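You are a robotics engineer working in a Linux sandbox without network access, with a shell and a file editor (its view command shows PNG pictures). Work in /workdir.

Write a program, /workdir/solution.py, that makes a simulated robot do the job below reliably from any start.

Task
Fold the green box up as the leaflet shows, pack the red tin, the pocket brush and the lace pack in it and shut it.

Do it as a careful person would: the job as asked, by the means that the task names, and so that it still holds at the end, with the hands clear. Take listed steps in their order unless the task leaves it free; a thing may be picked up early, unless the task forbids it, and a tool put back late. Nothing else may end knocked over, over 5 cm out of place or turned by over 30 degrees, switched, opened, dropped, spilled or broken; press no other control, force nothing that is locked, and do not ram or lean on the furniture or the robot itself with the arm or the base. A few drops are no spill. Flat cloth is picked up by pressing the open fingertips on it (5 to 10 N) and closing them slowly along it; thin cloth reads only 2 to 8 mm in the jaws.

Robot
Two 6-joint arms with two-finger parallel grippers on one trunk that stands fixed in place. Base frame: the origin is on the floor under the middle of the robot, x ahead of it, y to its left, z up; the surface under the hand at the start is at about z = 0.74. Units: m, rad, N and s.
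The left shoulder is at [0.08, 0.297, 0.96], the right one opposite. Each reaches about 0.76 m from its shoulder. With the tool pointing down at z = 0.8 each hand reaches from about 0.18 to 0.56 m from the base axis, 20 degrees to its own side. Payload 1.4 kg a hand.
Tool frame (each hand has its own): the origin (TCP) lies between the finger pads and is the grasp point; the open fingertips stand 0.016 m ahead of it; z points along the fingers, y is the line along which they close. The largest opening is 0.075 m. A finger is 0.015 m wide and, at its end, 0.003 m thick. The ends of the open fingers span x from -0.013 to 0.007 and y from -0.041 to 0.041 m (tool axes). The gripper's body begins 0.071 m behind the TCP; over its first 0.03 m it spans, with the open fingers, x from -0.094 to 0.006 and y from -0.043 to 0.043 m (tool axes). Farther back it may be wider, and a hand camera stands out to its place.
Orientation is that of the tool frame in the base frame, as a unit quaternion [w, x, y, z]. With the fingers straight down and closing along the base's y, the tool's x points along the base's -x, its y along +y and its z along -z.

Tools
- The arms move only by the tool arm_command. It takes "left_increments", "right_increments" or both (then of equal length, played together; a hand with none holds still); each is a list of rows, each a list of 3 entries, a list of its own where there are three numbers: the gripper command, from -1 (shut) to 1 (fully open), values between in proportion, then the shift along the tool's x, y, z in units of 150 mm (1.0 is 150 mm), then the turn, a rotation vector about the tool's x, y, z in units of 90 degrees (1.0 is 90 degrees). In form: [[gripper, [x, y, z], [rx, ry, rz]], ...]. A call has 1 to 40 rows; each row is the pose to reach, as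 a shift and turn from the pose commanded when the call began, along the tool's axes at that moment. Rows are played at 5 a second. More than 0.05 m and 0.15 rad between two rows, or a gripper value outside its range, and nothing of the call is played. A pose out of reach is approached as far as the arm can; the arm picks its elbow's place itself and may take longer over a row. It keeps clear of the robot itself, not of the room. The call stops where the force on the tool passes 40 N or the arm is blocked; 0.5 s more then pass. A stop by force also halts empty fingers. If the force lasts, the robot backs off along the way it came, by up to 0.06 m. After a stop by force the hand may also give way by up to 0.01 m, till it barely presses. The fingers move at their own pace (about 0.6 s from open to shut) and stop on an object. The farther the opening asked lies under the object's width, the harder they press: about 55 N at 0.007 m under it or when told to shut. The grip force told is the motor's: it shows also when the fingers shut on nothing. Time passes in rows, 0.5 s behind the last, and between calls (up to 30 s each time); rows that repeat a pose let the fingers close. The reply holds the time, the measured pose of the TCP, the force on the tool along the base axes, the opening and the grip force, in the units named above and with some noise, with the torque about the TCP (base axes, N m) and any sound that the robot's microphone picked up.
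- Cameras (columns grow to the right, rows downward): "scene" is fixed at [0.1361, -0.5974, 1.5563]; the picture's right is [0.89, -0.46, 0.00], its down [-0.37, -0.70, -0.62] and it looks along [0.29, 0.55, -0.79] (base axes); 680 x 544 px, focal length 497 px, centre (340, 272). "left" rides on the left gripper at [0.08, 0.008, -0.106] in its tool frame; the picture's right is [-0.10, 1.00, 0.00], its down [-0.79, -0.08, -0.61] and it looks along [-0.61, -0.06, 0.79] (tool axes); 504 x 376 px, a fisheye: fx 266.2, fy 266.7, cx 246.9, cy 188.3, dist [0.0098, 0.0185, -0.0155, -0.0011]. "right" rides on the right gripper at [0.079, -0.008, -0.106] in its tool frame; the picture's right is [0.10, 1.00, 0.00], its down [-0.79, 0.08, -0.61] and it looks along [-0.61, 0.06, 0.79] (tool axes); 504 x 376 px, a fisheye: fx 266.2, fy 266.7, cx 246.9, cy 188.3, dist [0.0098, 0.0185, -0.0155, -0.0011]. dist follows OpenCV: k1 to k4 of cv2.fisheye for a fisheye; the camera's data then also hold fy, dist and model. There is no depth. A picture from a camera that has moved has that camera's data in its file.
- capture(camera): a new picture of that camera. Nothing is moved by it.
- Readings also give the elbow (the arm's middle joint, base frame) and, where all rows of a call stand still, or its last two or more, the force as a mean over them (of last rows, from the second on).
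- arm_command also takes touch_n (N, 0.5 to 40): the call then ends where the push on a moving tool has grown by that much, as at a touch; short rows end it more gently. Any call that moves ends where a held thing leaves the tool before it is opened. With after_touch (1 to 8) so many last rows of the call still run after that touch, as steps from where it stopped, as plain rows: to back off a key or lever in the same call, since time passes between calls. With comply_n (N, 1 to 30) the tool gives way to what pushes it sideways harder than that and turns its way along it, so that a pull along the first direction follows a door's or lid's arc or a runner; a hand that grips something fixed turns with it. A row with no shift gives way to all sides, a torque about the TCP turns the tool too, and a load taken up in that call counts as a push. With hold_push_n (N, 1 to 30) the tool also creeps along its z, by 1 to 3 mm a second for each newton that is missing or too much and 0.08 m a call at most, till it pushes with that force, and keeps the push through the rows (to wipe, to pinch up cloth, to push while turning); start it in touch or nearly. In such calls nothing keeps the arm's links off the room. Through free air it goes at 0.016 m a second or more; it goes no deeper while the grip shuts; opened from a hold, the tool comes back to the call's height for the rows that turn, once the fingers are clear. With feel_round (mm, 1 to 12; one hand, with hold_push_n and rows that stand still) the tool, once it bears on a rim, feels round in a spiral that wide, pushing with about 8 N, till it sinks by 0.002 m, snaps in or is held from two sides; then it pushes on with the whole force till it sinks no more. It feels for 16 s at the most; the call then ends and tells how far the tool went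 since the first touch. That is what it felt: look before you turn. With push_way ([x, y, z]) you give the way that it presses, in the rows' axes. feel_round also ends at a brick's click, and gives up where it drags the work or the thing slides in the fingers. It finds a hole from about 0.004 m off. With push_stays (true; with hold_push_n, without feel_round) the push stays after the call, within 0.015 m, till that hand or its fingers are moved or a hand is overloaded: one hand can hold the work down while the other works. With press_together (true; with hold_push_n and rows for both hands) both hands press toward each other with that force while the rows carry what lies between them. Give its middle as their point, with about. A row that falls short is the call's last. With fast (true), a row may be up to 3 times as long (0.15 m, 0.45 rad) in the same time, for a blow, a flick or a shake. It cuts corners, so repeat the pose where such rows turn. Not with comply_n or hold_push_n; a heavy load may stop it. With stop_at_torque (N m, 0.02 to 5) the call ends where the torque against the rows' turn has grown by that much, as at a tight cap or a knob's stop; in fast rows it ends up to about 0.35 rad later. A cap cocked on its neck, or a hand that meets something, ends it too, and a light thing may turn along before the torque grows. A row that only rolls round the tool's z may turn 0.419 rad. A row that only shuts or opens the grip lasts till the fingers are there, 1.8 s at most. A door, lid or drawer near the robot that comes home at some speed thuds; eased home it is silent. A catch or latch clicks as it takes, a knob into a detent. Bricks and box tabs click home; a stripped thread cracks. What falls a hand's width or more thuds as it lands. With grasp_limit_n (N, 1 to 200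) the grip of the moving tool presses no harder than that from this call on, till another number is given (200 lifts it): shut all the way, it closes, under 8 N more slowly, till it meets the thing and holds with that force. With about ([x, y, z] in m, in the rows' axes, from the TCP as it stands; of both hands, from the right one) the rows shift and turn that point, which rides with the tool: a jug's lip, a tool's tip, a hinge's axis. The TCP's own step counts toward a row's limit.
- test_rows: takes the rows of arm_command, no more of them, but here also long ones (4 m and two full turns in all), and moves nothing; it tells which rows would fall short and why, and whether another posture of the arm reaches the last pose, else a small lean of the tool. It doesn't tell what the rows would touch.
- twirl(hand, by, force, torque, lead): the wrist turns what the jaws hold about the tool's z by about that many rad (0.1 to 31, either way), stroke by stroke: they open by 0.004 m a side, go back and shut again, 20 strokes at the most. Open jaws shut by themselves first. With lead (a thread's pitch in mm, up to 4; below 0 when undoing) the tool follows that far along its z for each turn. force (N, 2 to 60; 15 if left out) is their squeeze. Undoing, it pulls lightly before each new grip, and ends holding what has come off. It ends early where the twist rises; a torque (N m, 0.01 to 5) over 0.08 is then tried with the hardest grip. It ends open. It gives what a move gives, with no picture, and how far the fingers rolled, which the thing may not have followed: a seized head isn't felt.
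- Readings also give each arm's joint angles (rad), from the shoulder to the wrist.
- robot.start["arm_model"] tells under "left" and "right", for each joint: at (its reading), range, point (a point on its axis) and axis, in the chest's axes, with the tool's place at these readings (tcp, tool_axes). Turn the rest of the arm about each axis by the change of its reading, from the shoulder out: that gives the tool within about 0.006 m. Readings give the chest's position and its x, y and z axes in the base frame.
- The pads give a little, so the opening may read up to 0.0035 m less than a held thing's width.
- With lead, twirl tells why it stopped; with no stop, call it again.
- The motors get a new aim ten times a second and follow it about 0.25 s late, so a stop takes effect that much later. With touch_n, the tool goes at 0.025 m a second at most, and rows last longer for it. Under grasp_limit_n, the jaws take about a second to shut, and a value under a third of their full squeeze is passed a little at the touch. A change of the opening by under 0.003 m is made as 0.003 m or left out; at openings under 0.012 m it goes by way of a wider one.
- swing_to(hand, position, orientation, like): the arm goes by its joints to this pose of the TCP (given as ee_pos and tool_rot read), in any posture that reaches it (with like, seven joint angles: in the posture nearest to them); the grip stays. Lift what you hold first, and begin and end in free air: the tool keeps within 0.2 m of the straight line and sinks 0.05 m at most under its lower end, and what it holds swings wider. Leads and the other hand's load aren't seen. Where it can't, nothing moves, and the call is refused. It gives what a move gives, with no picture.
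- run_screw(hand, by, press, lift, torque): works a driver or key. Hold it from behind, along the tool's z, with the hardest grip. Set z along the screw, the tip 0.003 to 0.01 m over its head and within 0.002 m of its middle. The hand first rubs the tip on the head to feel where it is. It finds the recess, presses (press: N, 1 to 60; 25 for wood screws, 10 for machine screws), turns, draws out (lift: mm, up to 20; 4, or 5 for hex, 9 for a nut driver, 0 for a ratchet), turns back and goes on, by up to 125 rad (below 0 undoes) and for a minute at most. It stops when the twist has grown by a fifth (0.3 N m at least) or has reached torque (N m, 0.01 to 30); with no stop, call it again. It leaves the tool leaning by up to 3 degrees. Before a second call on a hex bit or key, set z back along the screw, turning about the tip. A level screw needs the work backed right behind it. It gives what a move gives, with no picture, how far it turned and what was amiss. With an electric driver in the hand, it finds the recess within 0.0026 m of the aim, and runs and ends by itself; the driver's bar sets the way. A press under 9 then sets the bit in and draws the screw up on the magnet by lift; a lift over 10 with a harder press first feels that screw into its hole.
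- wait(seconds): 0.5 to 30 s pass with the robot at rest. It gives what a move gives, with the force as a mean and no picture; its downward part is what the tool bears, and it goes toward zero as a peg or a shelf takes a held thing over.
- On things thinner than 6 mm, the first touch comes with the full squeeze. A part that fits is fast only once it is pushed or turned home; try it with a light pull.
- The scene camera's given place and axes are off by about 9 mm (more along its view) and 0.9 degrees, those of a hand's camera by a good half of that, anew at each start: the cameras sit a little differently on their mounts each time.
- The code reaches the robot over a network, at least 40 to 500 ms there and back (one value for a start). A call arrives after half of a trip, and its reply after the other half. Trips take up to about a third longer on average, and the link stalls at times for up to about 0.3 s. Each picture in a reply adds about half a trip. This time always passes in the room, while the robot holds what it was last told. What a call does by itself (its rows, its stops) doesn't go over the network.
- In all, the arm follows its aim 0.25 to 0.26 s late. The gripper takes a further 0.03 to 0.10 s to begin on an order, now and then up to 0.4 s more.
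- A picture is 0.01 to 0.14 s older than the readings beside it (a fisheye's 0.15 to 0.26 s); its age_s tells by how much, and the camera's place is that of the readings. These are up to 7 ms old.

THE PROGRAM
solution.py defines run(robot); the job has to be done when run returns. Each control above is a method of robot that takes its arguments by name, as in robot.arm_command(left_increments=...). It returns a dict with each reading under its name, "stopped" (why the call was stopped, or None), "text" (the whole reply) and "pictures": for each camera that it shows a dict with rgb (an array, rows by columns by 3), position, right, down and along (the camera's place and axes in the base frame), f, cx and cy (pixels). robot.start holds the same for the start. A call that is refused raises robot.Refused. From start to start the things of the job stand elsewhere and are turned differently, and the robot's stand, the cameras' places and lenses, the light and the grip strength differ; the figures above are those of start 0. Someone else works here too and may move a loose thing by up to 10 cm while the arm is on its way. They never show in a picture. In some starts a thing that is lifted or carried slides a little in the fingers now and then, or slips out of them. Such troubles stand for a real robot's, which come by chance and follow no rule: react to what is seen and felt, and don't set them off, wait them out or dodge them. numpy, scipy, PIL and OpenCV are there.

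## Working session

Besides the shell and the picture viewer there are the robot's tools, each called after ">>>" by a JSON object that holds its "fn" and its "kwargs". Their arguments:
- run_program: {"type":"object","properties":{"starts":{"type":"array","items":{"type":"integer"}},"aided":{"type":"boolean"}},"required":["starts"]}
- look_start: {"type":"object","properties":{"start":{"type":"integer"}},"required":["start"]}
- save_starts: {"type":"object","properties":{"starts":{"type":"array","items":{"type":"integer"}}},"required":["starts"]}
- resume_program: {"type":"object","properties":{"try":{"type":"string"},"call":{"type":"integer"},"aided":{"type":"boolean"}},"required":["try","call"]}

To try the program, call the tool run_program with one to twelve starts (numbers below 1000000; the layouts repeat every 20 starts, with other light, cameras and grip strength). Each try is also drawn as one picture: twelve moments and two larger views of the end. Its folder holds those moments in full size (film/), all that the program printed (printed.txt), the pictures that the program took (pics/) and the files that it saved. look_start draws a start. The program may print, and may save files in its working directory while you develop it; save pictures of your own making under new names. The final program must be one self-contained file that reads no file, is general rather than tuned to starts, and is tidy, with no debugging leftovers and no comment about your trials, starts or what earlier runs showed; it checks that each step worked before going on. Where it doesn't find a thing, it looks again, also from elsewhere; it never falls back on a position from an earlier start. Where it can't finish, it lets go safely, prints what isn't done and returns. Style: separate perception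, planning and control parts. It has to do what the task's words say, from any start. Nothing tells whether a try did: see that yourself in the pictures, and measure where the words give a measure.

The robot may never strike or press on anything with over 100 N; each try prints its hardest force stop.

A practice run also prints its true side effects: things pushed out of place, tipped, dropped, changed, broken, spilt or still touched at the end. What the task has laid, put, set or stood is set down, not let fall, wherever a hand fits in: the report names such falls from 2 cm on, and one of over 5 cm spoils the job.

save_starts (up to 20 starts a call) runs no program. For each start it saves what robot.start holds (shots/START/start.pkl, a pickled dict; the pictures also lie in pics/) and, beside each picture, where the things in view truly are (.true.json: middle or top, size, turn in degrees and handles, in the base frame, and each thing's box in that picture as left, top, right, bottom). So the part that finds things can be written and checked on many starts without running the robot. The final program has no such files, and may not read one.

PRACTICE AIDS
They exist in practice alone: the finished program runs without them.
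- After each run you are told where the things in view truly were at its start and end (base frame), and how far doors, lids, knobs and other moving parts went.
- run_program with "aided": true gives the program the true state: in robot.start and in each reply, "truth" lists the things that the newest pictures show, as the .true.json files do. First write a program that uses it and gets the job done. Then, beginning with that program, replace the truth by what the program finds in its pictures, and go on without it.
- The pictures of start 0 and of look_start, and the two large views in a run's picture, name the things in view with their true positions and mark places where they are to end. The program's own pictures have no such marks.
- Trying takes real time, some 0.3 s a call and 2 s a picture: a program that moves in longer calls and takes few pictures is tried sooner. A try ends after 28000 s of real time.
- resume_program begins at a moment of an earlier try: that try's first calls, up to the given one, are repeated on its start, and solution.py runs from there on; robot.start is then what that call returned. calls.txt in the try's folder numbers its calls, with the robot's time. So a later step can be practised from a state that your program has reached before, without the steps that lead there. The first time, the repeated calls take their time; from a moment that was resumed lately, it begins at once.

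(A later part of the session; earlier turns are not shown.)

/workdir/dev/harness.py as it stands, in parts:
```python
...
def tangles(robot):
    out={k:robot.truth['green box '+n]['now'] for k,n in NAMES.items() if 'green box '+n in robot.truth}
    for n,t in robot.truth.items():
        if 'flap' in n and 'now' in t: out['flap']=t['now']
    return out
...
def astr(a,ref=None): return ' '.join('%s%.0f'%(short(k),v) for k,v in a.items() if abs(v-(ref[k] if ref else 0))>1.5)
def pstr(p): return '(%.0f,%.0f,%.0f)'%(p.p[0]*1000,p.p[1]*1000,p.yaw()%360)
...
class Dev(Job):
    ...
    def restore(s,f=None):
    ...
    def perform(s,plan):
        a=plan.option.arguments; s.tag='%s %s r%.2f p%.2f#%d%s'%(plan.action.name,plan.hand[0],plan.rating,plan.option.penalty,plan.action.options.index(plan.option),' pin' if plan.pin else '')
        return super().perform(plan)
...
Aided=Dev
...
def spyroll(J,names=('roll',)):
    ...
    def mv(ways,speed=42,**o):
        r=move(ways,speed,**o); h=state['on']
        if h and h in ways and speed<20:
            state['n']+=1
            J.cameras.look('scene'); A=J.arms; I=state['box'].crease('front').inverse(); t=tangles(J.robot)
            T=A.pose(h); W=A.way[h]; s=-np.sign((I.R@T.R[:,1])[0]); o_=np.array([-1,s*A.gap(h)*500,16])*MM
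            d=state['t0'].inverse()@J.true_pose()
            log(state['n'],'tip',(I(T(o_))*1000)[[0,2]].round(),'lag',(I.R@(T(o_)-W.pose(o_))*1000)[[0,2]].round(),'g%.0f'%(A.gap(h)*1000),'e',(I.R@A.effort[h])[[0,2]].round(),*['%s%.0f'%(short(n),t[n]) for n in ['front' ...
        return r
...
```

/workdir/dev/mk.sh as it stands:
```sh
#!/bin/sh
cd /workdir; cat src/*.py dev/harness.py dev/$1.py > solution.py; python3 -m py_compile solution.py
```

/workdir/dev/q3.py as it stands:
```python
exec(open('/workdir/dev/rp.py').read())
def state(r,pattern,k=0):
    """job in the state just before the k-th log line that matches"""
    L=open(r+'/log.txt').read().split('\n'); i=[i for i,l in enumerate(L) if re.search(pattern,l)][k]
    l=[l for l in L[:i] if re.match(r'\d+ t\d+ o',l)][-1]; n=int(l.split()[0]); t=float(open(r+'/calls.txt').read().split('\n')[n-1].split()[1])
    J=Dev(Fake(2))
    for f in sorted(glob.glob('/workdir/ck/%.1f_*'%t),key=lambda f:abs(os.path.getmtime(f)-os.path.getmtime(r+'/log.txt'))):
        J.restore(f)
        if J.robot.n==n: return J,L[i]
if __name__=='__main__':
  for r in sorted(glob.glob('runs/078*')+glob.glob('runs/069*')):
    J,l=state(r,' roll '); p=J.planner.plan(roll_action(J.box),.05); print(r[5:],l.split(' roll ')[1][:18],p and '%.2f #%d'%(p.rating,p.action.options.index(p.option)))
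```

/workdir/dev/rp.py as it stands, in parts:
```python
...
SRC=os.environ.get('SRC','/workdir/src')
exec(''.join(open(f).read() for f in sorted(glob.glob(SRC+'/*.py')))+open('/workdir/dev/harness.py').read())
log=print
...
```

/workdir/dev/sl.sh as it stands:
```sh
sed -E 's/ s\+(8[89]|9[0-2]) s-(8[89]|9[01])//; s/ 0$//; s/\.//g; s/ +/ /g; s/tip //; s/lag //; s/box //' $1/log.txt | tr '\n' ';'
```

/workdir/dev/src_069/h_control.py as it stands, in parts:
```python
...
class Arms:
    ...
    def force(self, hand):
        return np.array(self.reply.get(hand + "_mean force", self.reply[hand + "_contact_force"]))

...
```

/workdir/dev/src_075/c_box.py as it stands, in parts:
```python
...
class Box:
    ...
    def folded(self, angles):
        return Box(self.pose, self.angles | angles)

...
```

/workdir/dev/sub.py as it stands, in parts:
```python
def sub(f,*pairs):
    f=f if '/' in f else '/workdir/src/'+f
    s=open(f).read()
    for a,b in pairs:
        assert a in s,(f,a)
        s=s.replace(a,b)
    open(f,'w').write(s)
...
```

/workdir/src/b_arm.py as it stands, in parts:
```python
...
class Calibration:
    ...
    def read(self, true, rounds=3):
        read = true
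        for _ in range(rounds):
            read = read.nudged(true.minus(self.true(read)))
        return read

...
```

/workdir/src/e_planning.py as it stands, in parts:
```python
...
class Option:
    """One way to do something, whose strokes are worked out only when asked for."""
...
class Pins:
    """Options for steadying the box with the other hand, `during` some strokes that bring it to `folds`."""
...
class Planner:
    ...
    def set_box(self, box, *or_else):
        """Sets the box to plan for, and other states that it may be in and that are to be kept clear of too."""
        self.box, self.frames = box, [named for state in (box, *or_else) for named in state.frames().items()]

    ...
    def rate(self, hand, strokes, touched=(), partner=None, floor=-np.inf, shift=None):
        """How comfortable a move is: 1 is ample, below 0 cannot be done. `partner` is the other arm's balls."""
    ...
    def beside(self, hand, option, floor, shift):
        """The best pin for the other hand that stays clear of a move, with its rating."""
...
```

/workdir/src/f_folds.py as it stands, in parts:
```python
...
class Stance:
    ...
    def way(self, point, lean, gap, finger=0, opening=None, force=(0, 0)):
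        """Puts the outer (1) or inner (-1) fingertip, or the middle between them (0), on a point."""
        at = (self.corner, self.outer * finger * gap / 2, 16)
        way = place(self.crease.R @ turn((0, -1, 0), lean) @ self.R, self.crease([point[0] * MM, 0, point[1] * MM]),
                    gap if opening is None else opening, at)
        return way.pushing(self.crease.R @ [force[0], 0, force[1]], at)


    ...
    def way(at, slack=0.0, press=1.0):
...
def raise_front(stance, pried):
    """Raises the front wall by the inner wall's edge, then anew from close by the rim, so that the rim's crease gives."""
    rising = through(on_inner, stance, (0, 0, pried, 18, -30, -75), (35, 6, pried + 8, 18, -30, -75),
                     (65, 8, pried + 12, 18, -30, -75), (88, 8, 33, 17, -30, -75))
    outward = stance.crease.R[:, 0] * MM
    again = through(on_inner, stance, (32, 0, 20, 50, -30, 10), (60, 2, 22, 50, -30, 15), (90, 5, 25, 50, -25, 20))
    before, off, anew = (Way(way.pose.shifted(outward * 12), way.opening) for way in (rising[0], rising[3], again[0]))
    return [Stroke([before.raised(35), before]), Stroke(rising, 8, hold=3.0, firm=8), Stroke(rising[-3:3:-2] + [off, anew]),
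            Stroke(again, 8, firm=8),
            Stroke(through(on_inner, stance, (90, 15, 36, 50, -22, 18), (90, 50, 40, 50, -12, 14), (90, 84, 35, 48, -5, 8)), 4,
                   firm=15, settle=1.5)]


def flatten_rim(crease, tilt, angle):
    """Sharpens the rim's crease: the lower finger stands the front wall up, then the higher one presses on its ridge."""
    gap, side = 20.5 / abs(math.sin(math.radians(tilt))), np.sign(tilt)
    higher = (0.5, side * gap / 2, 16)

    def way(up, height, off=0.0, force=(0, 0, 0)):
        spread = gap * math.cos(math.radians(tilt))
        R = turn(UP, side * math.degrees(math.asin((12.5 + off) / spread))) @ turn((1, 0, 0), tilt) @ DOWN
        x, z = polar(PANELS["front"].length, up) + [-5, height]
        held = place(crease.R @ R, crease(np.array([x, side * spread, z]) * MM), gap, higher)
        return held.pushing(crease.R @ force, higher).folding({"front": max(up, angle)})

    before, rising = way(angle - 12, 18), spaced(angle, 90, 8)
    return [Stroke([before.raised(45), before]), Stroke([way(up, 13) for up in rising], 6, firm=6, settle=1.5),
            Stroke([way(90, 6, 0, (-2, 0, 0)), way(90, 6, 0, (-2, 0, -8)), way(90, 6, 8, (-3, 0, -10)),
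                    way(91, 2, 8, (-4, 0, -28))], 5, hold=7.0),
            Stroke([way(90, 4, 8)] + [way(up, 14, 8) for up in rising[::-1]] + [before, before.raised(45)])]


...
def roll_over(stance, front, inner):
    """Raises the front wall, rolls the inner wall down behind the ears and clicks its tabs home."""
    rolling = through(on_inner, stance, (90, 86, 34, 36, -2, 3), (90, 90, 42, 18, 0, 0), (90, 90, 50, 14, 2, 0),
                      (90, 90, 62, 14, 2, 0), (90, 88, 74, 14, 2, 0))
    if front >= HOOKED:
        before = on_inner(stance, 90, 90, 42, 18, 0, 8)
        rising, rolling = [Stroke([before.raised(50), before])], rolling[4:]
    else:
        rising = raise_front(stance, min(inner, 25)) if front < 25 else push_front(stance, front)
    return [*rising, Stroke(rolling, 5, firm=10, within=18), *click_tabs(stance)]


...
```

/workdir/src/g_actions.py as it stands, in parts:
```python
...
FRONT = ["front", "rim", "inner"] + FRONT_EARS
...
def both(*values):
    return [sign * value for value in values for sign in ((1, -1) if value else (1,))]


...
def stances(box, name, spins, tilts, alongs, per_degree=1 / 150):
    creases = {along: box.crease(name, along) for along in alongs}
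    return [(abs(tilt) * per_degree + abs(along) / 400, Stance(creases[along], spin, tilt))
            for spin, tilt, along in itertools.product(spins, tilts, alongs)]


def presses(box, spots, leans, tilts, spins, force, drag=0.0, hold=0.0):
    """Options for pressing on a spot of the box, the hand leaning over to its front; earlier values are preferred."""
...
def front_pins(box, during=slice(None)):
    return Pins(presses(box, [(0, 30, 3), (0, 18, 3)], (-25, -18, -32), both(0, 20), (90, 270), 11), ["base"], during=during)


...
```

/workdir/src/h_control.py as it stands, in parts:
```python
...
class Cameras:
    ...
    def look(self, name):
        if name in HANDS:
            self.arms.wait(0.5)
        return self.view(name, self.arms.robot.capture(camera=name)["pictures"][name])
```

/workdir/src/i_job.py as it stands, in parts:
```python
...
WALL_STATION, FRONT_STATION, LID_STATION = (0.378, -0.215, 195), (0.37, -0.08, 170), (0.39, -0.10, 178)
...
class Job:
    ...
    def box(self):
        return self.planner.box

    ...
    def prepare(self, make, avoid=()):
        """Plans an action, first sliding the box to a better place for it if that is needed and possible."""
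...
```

```bash
cd /workdir && sh dev/sl.sh runs/082*
```

```text
1 [40 58] [-1 3] g44 e [0 0] fr52 ri36 in71 [0 0];2 [32 60] [0 1] g44 e [0 0] fr52 ri36 in71 [0 0];3 [29 63] [ 3 -0] g44 e [-0 -1] fr53 ri36 in71 [0 0];4 [22 66] [ 3 -1] g44 e [-1 -1] fr60 ri36 in71 [0 0];5 [14 68] [ 2 -0] g44 e [-1 -1] fr69 ri36 in71 [0 0];6 [ 5 71] [1 0] g44 e [-1 -1] fr78 ri36 in71 [0 0];7 [-2 72] [2 1] g44 e [-2 -1] fr85 ri36 in71 [0 0];8 [-2 72] [2 1] g44 e [-2 -2] fr85 ri36 in71 [0 0];9 [-4 71] [-0 0] g44 e [-2 -2] fr87 ri36 in71 [0 0];10 [-7 48] [ -2 -12] g45 e [-2 -2] fr90 ri66 in71 [0 0];11 [41 97] [ 1 -4] g44 e [0 0] fr43 ri38 in71 [-1 -0];711 t1382 o56 flatten l r100 p006#3 pin ~1 ~0: fr43 ri40 in70 fe+85 | v5 082 at (349,-142,163) d [-1 0] -00;770 t1484 o59 roll l r075 p008#2 pin ~2 ~2: fr52 ri37 in73 | v5 083 at (351,-140,162) d [-1 -3] -09;
```

```bash
cd /workdir && cat > dev/q5.py <<'E'
__name__='x'; exec(open('/workdir/dev/q3.py').read())
for r in ['runs/078_start142','runs/069_start28','runs/069_start23','runs/078_start144','runs/078_start58']:
    J,l=state(r,' roll '); J.planner.set_box(J.box.folded(dict(front=52,rim=36,inner=71))); box=J.box; P=J.planner; out=[]
    pins=front_pins(box,slice(1,-3))
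    press=Pins(presses(box,[(x,-76,63) for x in both(50,75)],(-12,0,-25),both(0,20,35),(0,180),22),FRONT,dict.fromkeys(FRONT,90),slice(-4,-3))
    for (pen,st),key in zip(stances(box,'front',(0,180),both(0,12,25,35),both(0,25)),itertools.product((0,180),both(0,12,25,35),both(0,25))):
        o=Option(pen,roll_over,st,52,71,pins=pins); a=P.rate('left',o.strokes,FRONT)
        if a<.2: continue
        b=P.beside('left',o,0,None)[0]; o.pins=press; c,s=P.beside('left',o,0,None)
        if c>0: out.append((round(min(a,b,c),2),key,'%.1f %.1f %.1f'%(a,b,c),next(p.arguments for p in press.options if p.strokes is s)))
    print(r[5:],pstr(box.pose),len(out)); [print('  ',*x) for x in sorted(out,key=lambda x:-x[0])[:4]]
E
time python3 dev/q5.py
```

```text
078_start142 (369,-123,161) 1
   0.83 (0, -35, 25) 1.0 0.8 0.8 ((-75, -76, 63), -25, -20, 0)
069_start28 (371,-79,170) 3
   0.33 (0, -35, 25) 0.3 0.3 0.3 ((-50, -76, 63), -25, -20, 0)
   0.03 (0, -25, 25) 1.0 0.3 0.0 ((-75, -76, 63), -25, -20, 180)
   0.03 (0, -35, 0) 1.0 0.4 0.0 ((-75, -76, 63), -25, -20, 180)
069_start23 (386,-86,202) 0
078_start144 (354,-143,178) 2
   0.14 (0, -25, 0) 1.0 0.9 0.1 ((-75, -76, 63), -25, -20, 180)
   0.12 (0, -12, 25) 1.0 0.4 0.1 ((-75, -76, 63), -25, -20, 180)
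078_start58 (391,-186,162) 4
   0.67 (0, -35, 25) 1.0 0.7 0.7 ((-50, -76, 63), -25, -20, 180)
   0.46 (0, -25, 25) 1.0 0.8 0.5 ((-75, -76, 63), -25, -20, 180)
   0.46 (0, -35, 0) 1.0 0.6 0.5 ((-75, -76, 63), -25, -20, 180)
   0.04 (0, -25, 0) 0.3 0.5 0.0 ((-75, -76, 63), -25, -20, 180)
real	0m13.451s
user	0m13.353s
sys	0m0.232s
```

```bash
cd /workdir && cat > dev/r8.py <<'E'
def run(robot):
    J=Aided(robot); J.restore(); spyroll(J); J.station=FRONT_STATION
    J.perform(J.prepare(roll_action)); J.cameras.look('scene'); print('END',astr(tangles(J.robot)),J.arms.clicks)
E
sh dev/mk.sh r8; for r in runs/078*; do echo $r $(grep -B1 " roll " $r/log.txt | head -1 | cut -c1-30); done
```

```text
runs/078_start142 stopped left off its path [
runs/078_start143 ! 625 arm_command heard: cli
runs/078_start144 ! 517 arm_command heard: cli
runs/078_start150 ! 534 arm_command heard: cli
runs/078_start57 ! 487 arm_command heard: cli
runs/078_start58 ! 489 arm_command heard: cli
```

```bash
cd /workdir && for r in runs/078* runs/069_start29 runs/069_start51; do echo $r $(grep -E "^[0-9]+ t" $r/log.txt | grep -B1 " roll " | head -1 | cut -c1-30); done
```

```text
runs/078_start142 463 t1006 o45 drag r r0.58 p0.
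runs/078_start143 558 t1293 o55 drag l r1.00 p0.
runs/078_start144 453 t1166 o43 drag r r1.00 p0.
runs/078_start150 470 t1050 o45 drag r r1.00 p0.
runs/078_start57 425 t985 o41 drag r r1.00 p0.2
runs/078_start58 426 t956 o41 drag r r1.00 p0.2
runs/069_start29 502 t1213 o49 pry r r0.93 p0.4
runs/069_start51 477 t1084 o46 drag r r1.00 p0.
```

>>> {"fn": "resume_program", "kwargs": {"try": "078_start57", "call": 425, "aided": true}}

```text
start 57: the program ran to its end; ended at 1092 s after 103 calls; force stops 0; side effects: none; picture: runs/083_start57/film.png
truly, at the start (base frame, m): green box middle [0.404, -0.183, 0.741], turned 153.0 degrees; red tin middle [0.671, 0.175, 0.757], turned 103.0 degrees; green box inside top [0.404, -0.185, 0.743], turned 153.0 degrees; pocket brush middle [0.588, 0.155, 0.758], turned 103.0 degrees; lace pack middle [0.51, 0.137, 0.756], turned 103.0 degrees; green box right side middle [0.297, -0.127, 0.741], turned to -0.0 degrees (shut 90.0, open 0.0); green box right back ear middle [0.248, -0.223, 0.741], turned to 0.0 degrees (shut 90.0, open 0.0); green box right front ear middle [0.347, -0.032, 0.741], turned to -0.0 degrees (shut 90.0, open 0.0); green box back wall middle [0.353, -0.281, 0.741], turned to -0.0 degrees (shut 90.0, open 0.0); green box front wall middle [0.455, -0.085, 0.741], turned to -0.0 degrees (shut 90.0, open 0.0); green box right lid wing middle [0.206, -0.328, 0.741], turned to 0.0 degrees (shut 90.0, open 0.0); green box wall top middle [0.47, -0.056, 0.741], turned to -0.0 degrees (shut 90.0, open 0.0); green box lid middle [0.304, -0.375, 0.741], turned to -0.0 degrees (shut 90.0, open 0.0); green box inner wall middle [0.485, -0.028, 0.741], turned to -0.0 degrees (shut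 90.0, open 0.0); green box left side middle [0.511, -0.239, 0.741], turned to -0.0 degrees (shut 90.0, open 0.0); green box left back ear middle [0.462, -0.334, 0.741], turned to 0.0 degrees (shut 90.0, open 0.0)
truly, at the end (base frame, m): green box middle [0.348, -0.09, 0.742], turned 179.0 degrees; red tin middle [0.671, 0.175, 0.757], turned 103.0 degrees; green box inside top [0.348, -0.092, 0.743], turned 179.0 degrees; pocket brush middle [0.588, 0.155, 0.758], turned 103.0 degrees; lace pack middle [0.51, 0.137, 0.756], turned 103.0 degrees; green box inner wall middle [0.349, 0.016, 0.821], turned to 17.9 degrees (shut 90.0, open 0.0); green box right back ear middle [0.285, -0.169, 0.77], turned to 87.8 degrees (shut 90.0, open 0.0); green box right side middle [0.257, -0.09, 0.771], turned to 91.3 degrees (shut 90.0, open 0.0); green box wall top middle [0.349, 0.027, 0.791], turned to 41.5 degrees (shut 90.0, open 0.0); green box left back ear middle [0.409, -0.17, 0.771], turned to 89.1 degrees (shut 90.0, open 0.0); green box back wall middle [0.347, -0.201, 0.741], turned to -0.0 degrees (shut 90.0, open 0.0); green box front wall middle [0.349, 0.009, 0.764], turned to 51.7 degrees (shut 90.0, open 0.0); green box left front ear middle [0.411, -0.012, 0.771], turned to 89.1 degrees (shut 90.0, open 0.0); green box left side middle [0.439, -0.091, 0.771], turned to 89.7 degrees (shut 90.0, open 0.0); green box right front ear middle [0.287, -0.011, 0.77], turned to 89.1 degrees (shut 90.0, open 0.0); green box lid middle [0.346, -0.307, 0.741], turned to 0.0 degrees (shut 90.0, open 0.0)
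truly, parts that move: green box right side turns from 90 (shut) to 0 (open) degrees: -0 at the start, -0 to 157.9 on the way, 91.3 at the end; green box right back ear turns from 90 (shut) to 0 (open) degrees: 0 at the start, -63.5 to 149.5 on the way, 87.8 at the end; green box right front ear turns from 90 (shut) to 0 (open) degrees: -0 at the start, -63.2 to 151 on the way, 89.1 at the end; green box back wall turns from 90 (shut) to 0 (open) degrees: -0 at the start, -1.1 to 0.2 on the way, -0 at the end; green box front wall turns from 90 (shut) to 0 (open) degrees: -0 at the start, -2.1 to 90.8 on the way, 51.7 at the end; green box right lid wing turns from 90 (shut) to 0 (open) degrees: 0 at the start, 0 to 0.1 on the way, 0.1 at the end; green box wall top turns from 90 (shut) to 0 (open) degrees: -0 at the start, -4.6 to 72.8 on the way, 41.5 at the end; green box lid turns from 90 (shut) to 0 (open) degrees: -0 at the start, -0 to 0.1 on the way, 0 at the end
nearest ck /workdir/ck/985.1_0.210_0.451_0.992_0.369_-0.051_0.921.pkl
END fr52 ri42 in18 s+91 fe+89 be+88 s-90 fe-89 be-89 0
```

```bash
cd /workdir && sed -i '1,15d' runs/083*/log.txt; sh dev/sl.sh runs/083*
```

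```text
16 [38 59] [ 2 -2] g16 e [0 1] fr60 ri1 in18 [-1 -1];17 [27 67] [1 1] g19 e [-0 1] fr70 ri1 in18 [-1 -1];18 [15 70] [1 1] g22 e [-1 1] fr80 ri1 in18 [-1 -1];19 [ 0 71] [1 2] g27 e [-1 0] fr90 ri4 in18 [-1 -1];20 [ 0 72] [4 3] g27 e [-1 -0] fr90 ri4 in18 [-1 -1];21 [-1 72] [5 4] g27 e [-2 -1] fr90 ri7 in21 [-1 -1];22 [-3 71] [6 5] g27 e [-4 -3] fr90 ri9 in23 [-1 -1];23 [-4 71] [6 7] g27 e [-5 -5] fr91 ri12 in27 [-1 -1];24 [-10 67] [2 6] g27 e [-6 -7] fr91 ri39 in30 [-1 -1];25 [-25 62] [-12 4] g24 e [-7 -9] fr91 ri61 in30 [-1 -1];26 [-25 61] [-11 5] g24 e [-5 -9] fr91 ri63 in30 [-1 -1];27 [-24 61] [-10 5] g24 e [-4 -9] fr91 ri63 in30 [-1 -1];28 [-24 61] [-10 5] g24 e [ -3 -10] fr91 ri63 in30 [-1 -1];29 [-23 61] [-9 5] g24 e [ -2 -11] fr91 ri63 in30 [-1 -1];30 [-23 60] [-9 4] g24 e [ -2 -11] fr90 ri64 in30 [-1 -1];31 [-22 60] [-8 4] g24 e [ -1 -12] fr90 ri64 in30 [-1 -1];32 [-21 60] [-7 4] g24 e [ 0 -13] fr90 ri64 in30 [-1 -1];33 [-25 59] [-2 9] g27 e [ 1 -13] fr90 ri67 in30 [-1 -1];34 [-30 59] [-1 14] g32 e [ 0 -10] fr89 ri68 in30 [-1 -1];35 [-34 59] [-2 19] g35 e [ -0 -10] fr90 ri66 in29 [-1 -1];36 [-35 58] [-1 25] g36 e [ -0 -10] fr90 ri67 in30 [-1 -1];37 [-35 58] [-1 27] g36 e [ -1 -10] fr90 ri67 in30 [-1 -1];38 [-35 56] [-1 28] g36 e [ -1 -10] fr90 ri68 in30 [-1 -1];39 [-35 56] [-2 30] g36 e [ -1 -10] fr90 ri68 in30 [-1 -0];40 [-35 56] [-3 32] g36 e [ -1 -10] fr90 ri68 in30 [-1 -0];41 [-33 57] [-3 34] g33 e [ -1 -10] fr90 ri69 in31 [-1 -0];42 [-30 56] [-3 35] g31 e [ -1 -10] fr90 ri70 in31 [-1 -0];43 [-28 56] [-3 37] g28 e [ -1 -10] fr90 ri70 in31 [-1 -0];44 [-26 56] [-3 38] g26 e [ -1 -10] fr90 ri72 in30 [-1 -0];45 [-24 57] [-3 39] g24 e [ -1 -10] fr90 ri73 in30 [-1 -0]; stopped left off its path [ -17 34 -388];46 [-33 122] [ 1 -5] g44 e [ -1 -10] fr52 ri42 in18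 [ 1 14];
```

```bash
cd /workdir && python3 - <<'E'
import sys; sys.path.insert(0,'dev')
from sub import sub,swap
sub('f_folds.py',("way(91, 2, 8, (-4, 0, -28))], 5, hold=7.0)","way(91, 2, 10, (-7, 0, -37))], 5, hold=7.0)"),
("(90, 15, 36, 50, -22, 18), (90, 50, 40, 50, -12, 14), (90, 84, 35, 48, -5, 8)), 4,","(90, 15, 36, 50, -22, 20), (90, 50, 40, 50, -12, 20), (90, 84, 35, 48, -5, 18)), 4,"),
("(90, 86, 34, 36, -2, 3), (90, 90, 42, 18, 0, 0)","(90, 86, 34, 36, -2, 8), (90, 90, 42, 18, 0, 0)"))
sub('/workdir/dev/harness.py',("'e',(I.R@A.effort[h])[[0,2]].round()","'e',(I.R@A.effort[h])[[0,2]].round(),'F%.0f'%np.linalg.norm(A.force(h))"))
E
sh dev/mk.sh r7
```

```text
(no output)
```

>>> {"fn": "resume_program", "kwargs": {"try": "081_start142", "call": 662, "aided": true}}

```text
start 142: the program ran to its end; ended at 1540 s after 143 calls; force stops 0; side effects: none; picture: runs/084_start142/film.png
truly, at the start (base frame, m): green box middle [0.414, -0.163, 0.741], turned 143.0 degrees; red tin middle [0.558, 0.245, 0.757], turned 114.0 degrees; green box inside top [0.413, -0.164, 0.743], turned 143.0 degrees; pocket brush middle [0.48, 0.21, 0.758], turned 114.0 degrees; lace pack middle [0.407, 0.178, 0.756], turned 114.0 degrees; green box right side middle [0.318, -0.09, 0.741], turned to -0.0 degrees (shut 90.0, open 0.0); green box right back ear middle [0.253, -0.175, 0.741], turned to 0.0 degrees (shut 90.0, open 0.0); green box right front ear middle [0.384, -0.004, 0.741], turned to -0.0 degrees (shut 90.0, open 0.0); green box back wall middle [0.347, -0.251, 0.741], turned to -0.0 degrees (shut 90.0, open 0.0); green box front wall middle [0.481, -0.075, 0.741], turned to -0.0 degrees (shut 90.0, open 0.0); green box right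 lid wing middle [0.194, -0.271, 0.741], turned to 0.0 degrees (shut 90.0, open 0.0); green box wall top middle [0.501, -0.049, 0.741], turned to -0.0 degrees (shut 90.0, open 0.0); green box inner wall middle [0.52, -0.024, 0.741], turned to -0.0 degrees (shut 90.0, open 0.0); green box lid middle [0.283, -0.335, 0.741], turned to 0.0 degrees (shut 90.0, open 0.0); green box left side middle [0.51, -0.236, 0.741], turned to 0.0 degrees (shut 90.0, open 0.0); green box left back ear middle [0.444, -0.322, 0.741], turned to 0.0 degrees (shut 90.0, open 0.0)
truly, at the end (base frame, m): green box middle [0.375, -0.076, 0.742], turned 169.0 degrees; red tin middle [0.558, 0.245, 0.757], turned 114.0 degrees; green box inside top [0.375, -0.077, 0.743], turned 169.0 degrees; pocket brush middle [0.48, 0.21, 0.758], turned 114.0 degrees; lace pack middle [0.407, 0.178, 0.756], turned 114.0 degrees; green box wall top middle [0.39, 0.001, 0.8], turned to 74.1 degrees (shut 90.0, open 0.0); green box inner wall middle [0.389, -0.002, 0.773], turned to 104.9 degrees (shut 90.0, open 0.0); green box front wall middle [0.39, 0.004, 0.771], turned to 89.7 degrees (shut 90.0, open 0.0); green box left side middle [0.465, -0.093, 0.771], turned to 89.6 degrees (shut 90.0, open 0.0); green box right side middle [0.285, -0.058, 0.771], turned to 89.8 degrees (shut 90.0, open 0.0); green box left back ear middle [0.421, -0.165, 0.771], turned to 88.4 degrees (shut 90.0, open 0.0); green box right back ear middle [0.299, -0.142, 0.771], turned to 87.4 degrees (shut 90.0, open 0.0); green box back wall middle [0.354, -0.185, 0.741], turned to -0.0 degrees (shut 90.0, open 0.0); goods board middle [0.489, 0.214, 0.744], turned 114.0 degrees; green box lid middle [0.334, -0.288, 0.741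], turned to 0.0 degrees (shut 90.0, open 0.0); leaflet middle [0.695, -0.193, 0.873], turned -99.0 degrees
truly, parts that move: green box right side turns from 90 (shut) to 0 (open) degrees: -0 at the start, -0 to 91.4 on the way, 89.8 at the end; green box right back ear turns from 90 (shut) to 0 (open) degrees: 0 at the start, 0 to 87.5 on the way, 87.4 at the end; green box right front ear turns from 90 (shut) to 0 (open) degrees: -0 at the start, -0 to 90 on the way, 89.6 at the end; green box back wall turns from 90 (shut) to 0 (open) degrees: -0 at the start, -0.7 to 3.2 on the way, -0 at the end; green box front wall turns from 90 (shut) to 0 (open) degrees: -0 at the start, -0 to 90.5 on the way, 89.7 at the end; green box right lid wing turns from 90 (shut) to 0 (open) degrees: 0 at the start, 0 to 0.1 on the way, 0.1 at the end; green box wall top turns from 90 (shut) to 0 (open) degrees: -0 at the start, -0 to 76.7 on the way, 74.1 at the end; green box inner wall turns from 90 (shut) to 0 (open) degrees: -0 at the start, -0 to 113.5 on the way, 104.9 at the end
fr49 ri48 in71 s+91 fe+89 be+88 s-90 fe-87 be-88
END fr90 ri74 in105 s+90 fe+90 be+87 s-90 fe-90 be-88 0
```

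```bash
cd /workdir && sh dev/sl.sh $(ls -d runs/* | tail -1)
```

```text
1 [40 58] [-1 3] g44 e [0 0] F1 fr52 ri36 in71 [-1 -1];2 [34 60] [2 1] g44 e [0 0] F1 fr52 ri36 in71 [-1 -1];3 [29 63] [ 3 -0] g44 e [-0 -1] F2 fr53 ri36 in71 [-1 -1];4 [21 66] [ 2 -1] g44 e [-1 -1] F4 fr62 ri36 in71 [-1 -1];5 [14 69] [ 2 -0] g44 e [-1 -1] F2 fr69 ri36 in71 [-1 -1];6 [ 6 71] [1 0] g44 e [-1 -1] F3 fr78 ri36 in71 [-1 -1];7 [-0 71] [3 0] g44 e [-2 -1] F2 fr84 ri36 in71 [-1 -1];8 [-1 71] [ 2 -0] g44 e [-2 -2] F3 fr85 ri36 in71 [-1 -1];9 [-2 71] [1 0] g44 e [-2 -2] F2 fr85 ri36 in71 [-1 -1]; ! 690 arm_command stopped in row 18 (left hand): the arm was blocked (hand on something outside); the commanded pose is now the measured one;10 [-15 69] [0 0] g44 e [-2 -2] F2 fr57 ri48 in68 [-5 28]; stopped left stopped in row 18 (left hand): the arm w [0 0 0];11 [ -1 103] [ 3 -26] g64 e [0 0] F1 fr49 ri48 in71 [ 1 28];712 t1373 o56 flatten l r092 p006#3 pin ~1 ~1: fr49 in73 | v5 082 at (340,-168,163) d [ 1 28] -05;729 t1406 o58 drag l r100 p021#19 ~1: s+90 | v3 089 at (358,-123,166) d [-2 8] -08;745 t1429 o60 drag l r100 p000#15 ~1: | v3 088 at (366,-88,169) d [2 9] -14;805 t1540 o63 roll l r083 p008#2 pin ~2 ~1: fr89 ri94 in90 fe+90 fe-90 TRUE ri74 in105 | v5 091 at (368,-79,168) d [ 1 -9] -03;
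```

```bash
cd /workdir && wc -l src/*.py && ls dev && ls runs | tail -20 && cat dev/mk.sh && cat dev/lg.sh
```

```text
   131 src/a_geometry.py
   127 src/b_arm.py
   144 src/c_box.py
   472 src/d_vision.py
   315 src/e_planning.py
   361 src/f_folds.py
   221 src/g_actions.py
   188 src/h_control.py
   456 src/i_job.py
  2415 total
a10.py
a11.py
a3.py
a4.py
a5.py
a6.py
a7.py
a8.py
a9.py
all.py
ap.py
ap2.py
b1.py
b2.py
b3.py
b4.py
b5.py
b6.py
b7.py
b8.py
b9.py
bias.py
c1.py
c2.py
cam.py
dry.py
e1.py
e2.py
e3.py
end.py
g1.py
g2.py
g3.py
harness.py
lay.py
lg.sh
lib.py
m2.py
maps.py
mk.sh
model.py
mont.py
p1.py
q1.py
q2.py
q3.py
q4.py
q5.py
r1.py
r2.py
r3.py
r4.py
r5.py
r6.py
r7.py
r8.py
rp.py
s1.py
s2.py
s3.py
s4.py
s5.py
s6.py
sh.py
sh2.py
sh3.py
shade.py
sl.sh
src_069
src_073
src_075
sub.py
t1.py
t2.py
t3.py
t4.py
tr.py
tr2.py
trall.sh
x1.py
x2.py
x3.py
x4.py
074_start46
074_start50
075_start40
075_start41
075_start53
075_start54
075_start57
075_start58
078_start142
078_start143
078_start144
078_start150
078_start57
078_start58
079_start142
080_start142
081_start142
082_start142
083_start57
084_start142
#!/bin/sh
cd /workdir; cat src/*.py dev/harness.py dev/$1.py > solution.py; python3 -m py_compile solution.py
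#!/bin/sh
# compact log
for r in "$@"; do echo "== $r"; grep -v "left the tool" $r/log.txt | sed -E 's/ t[0-9]+ / /; s/ r1.00//; s/ p0.00//; s/ \| v3 0\.[789][0-9]/ |/; s/ at \([0-9,-]*\)//; s/ d \[ ?-?[0-5] +-?[0-5]\] -?[01]\.[0-9]//; s/ \|$//; s/ ~[012]\b//g; s/arm_command //' | cut -c1-140 | tr '\n' ';' ; echo; done
```

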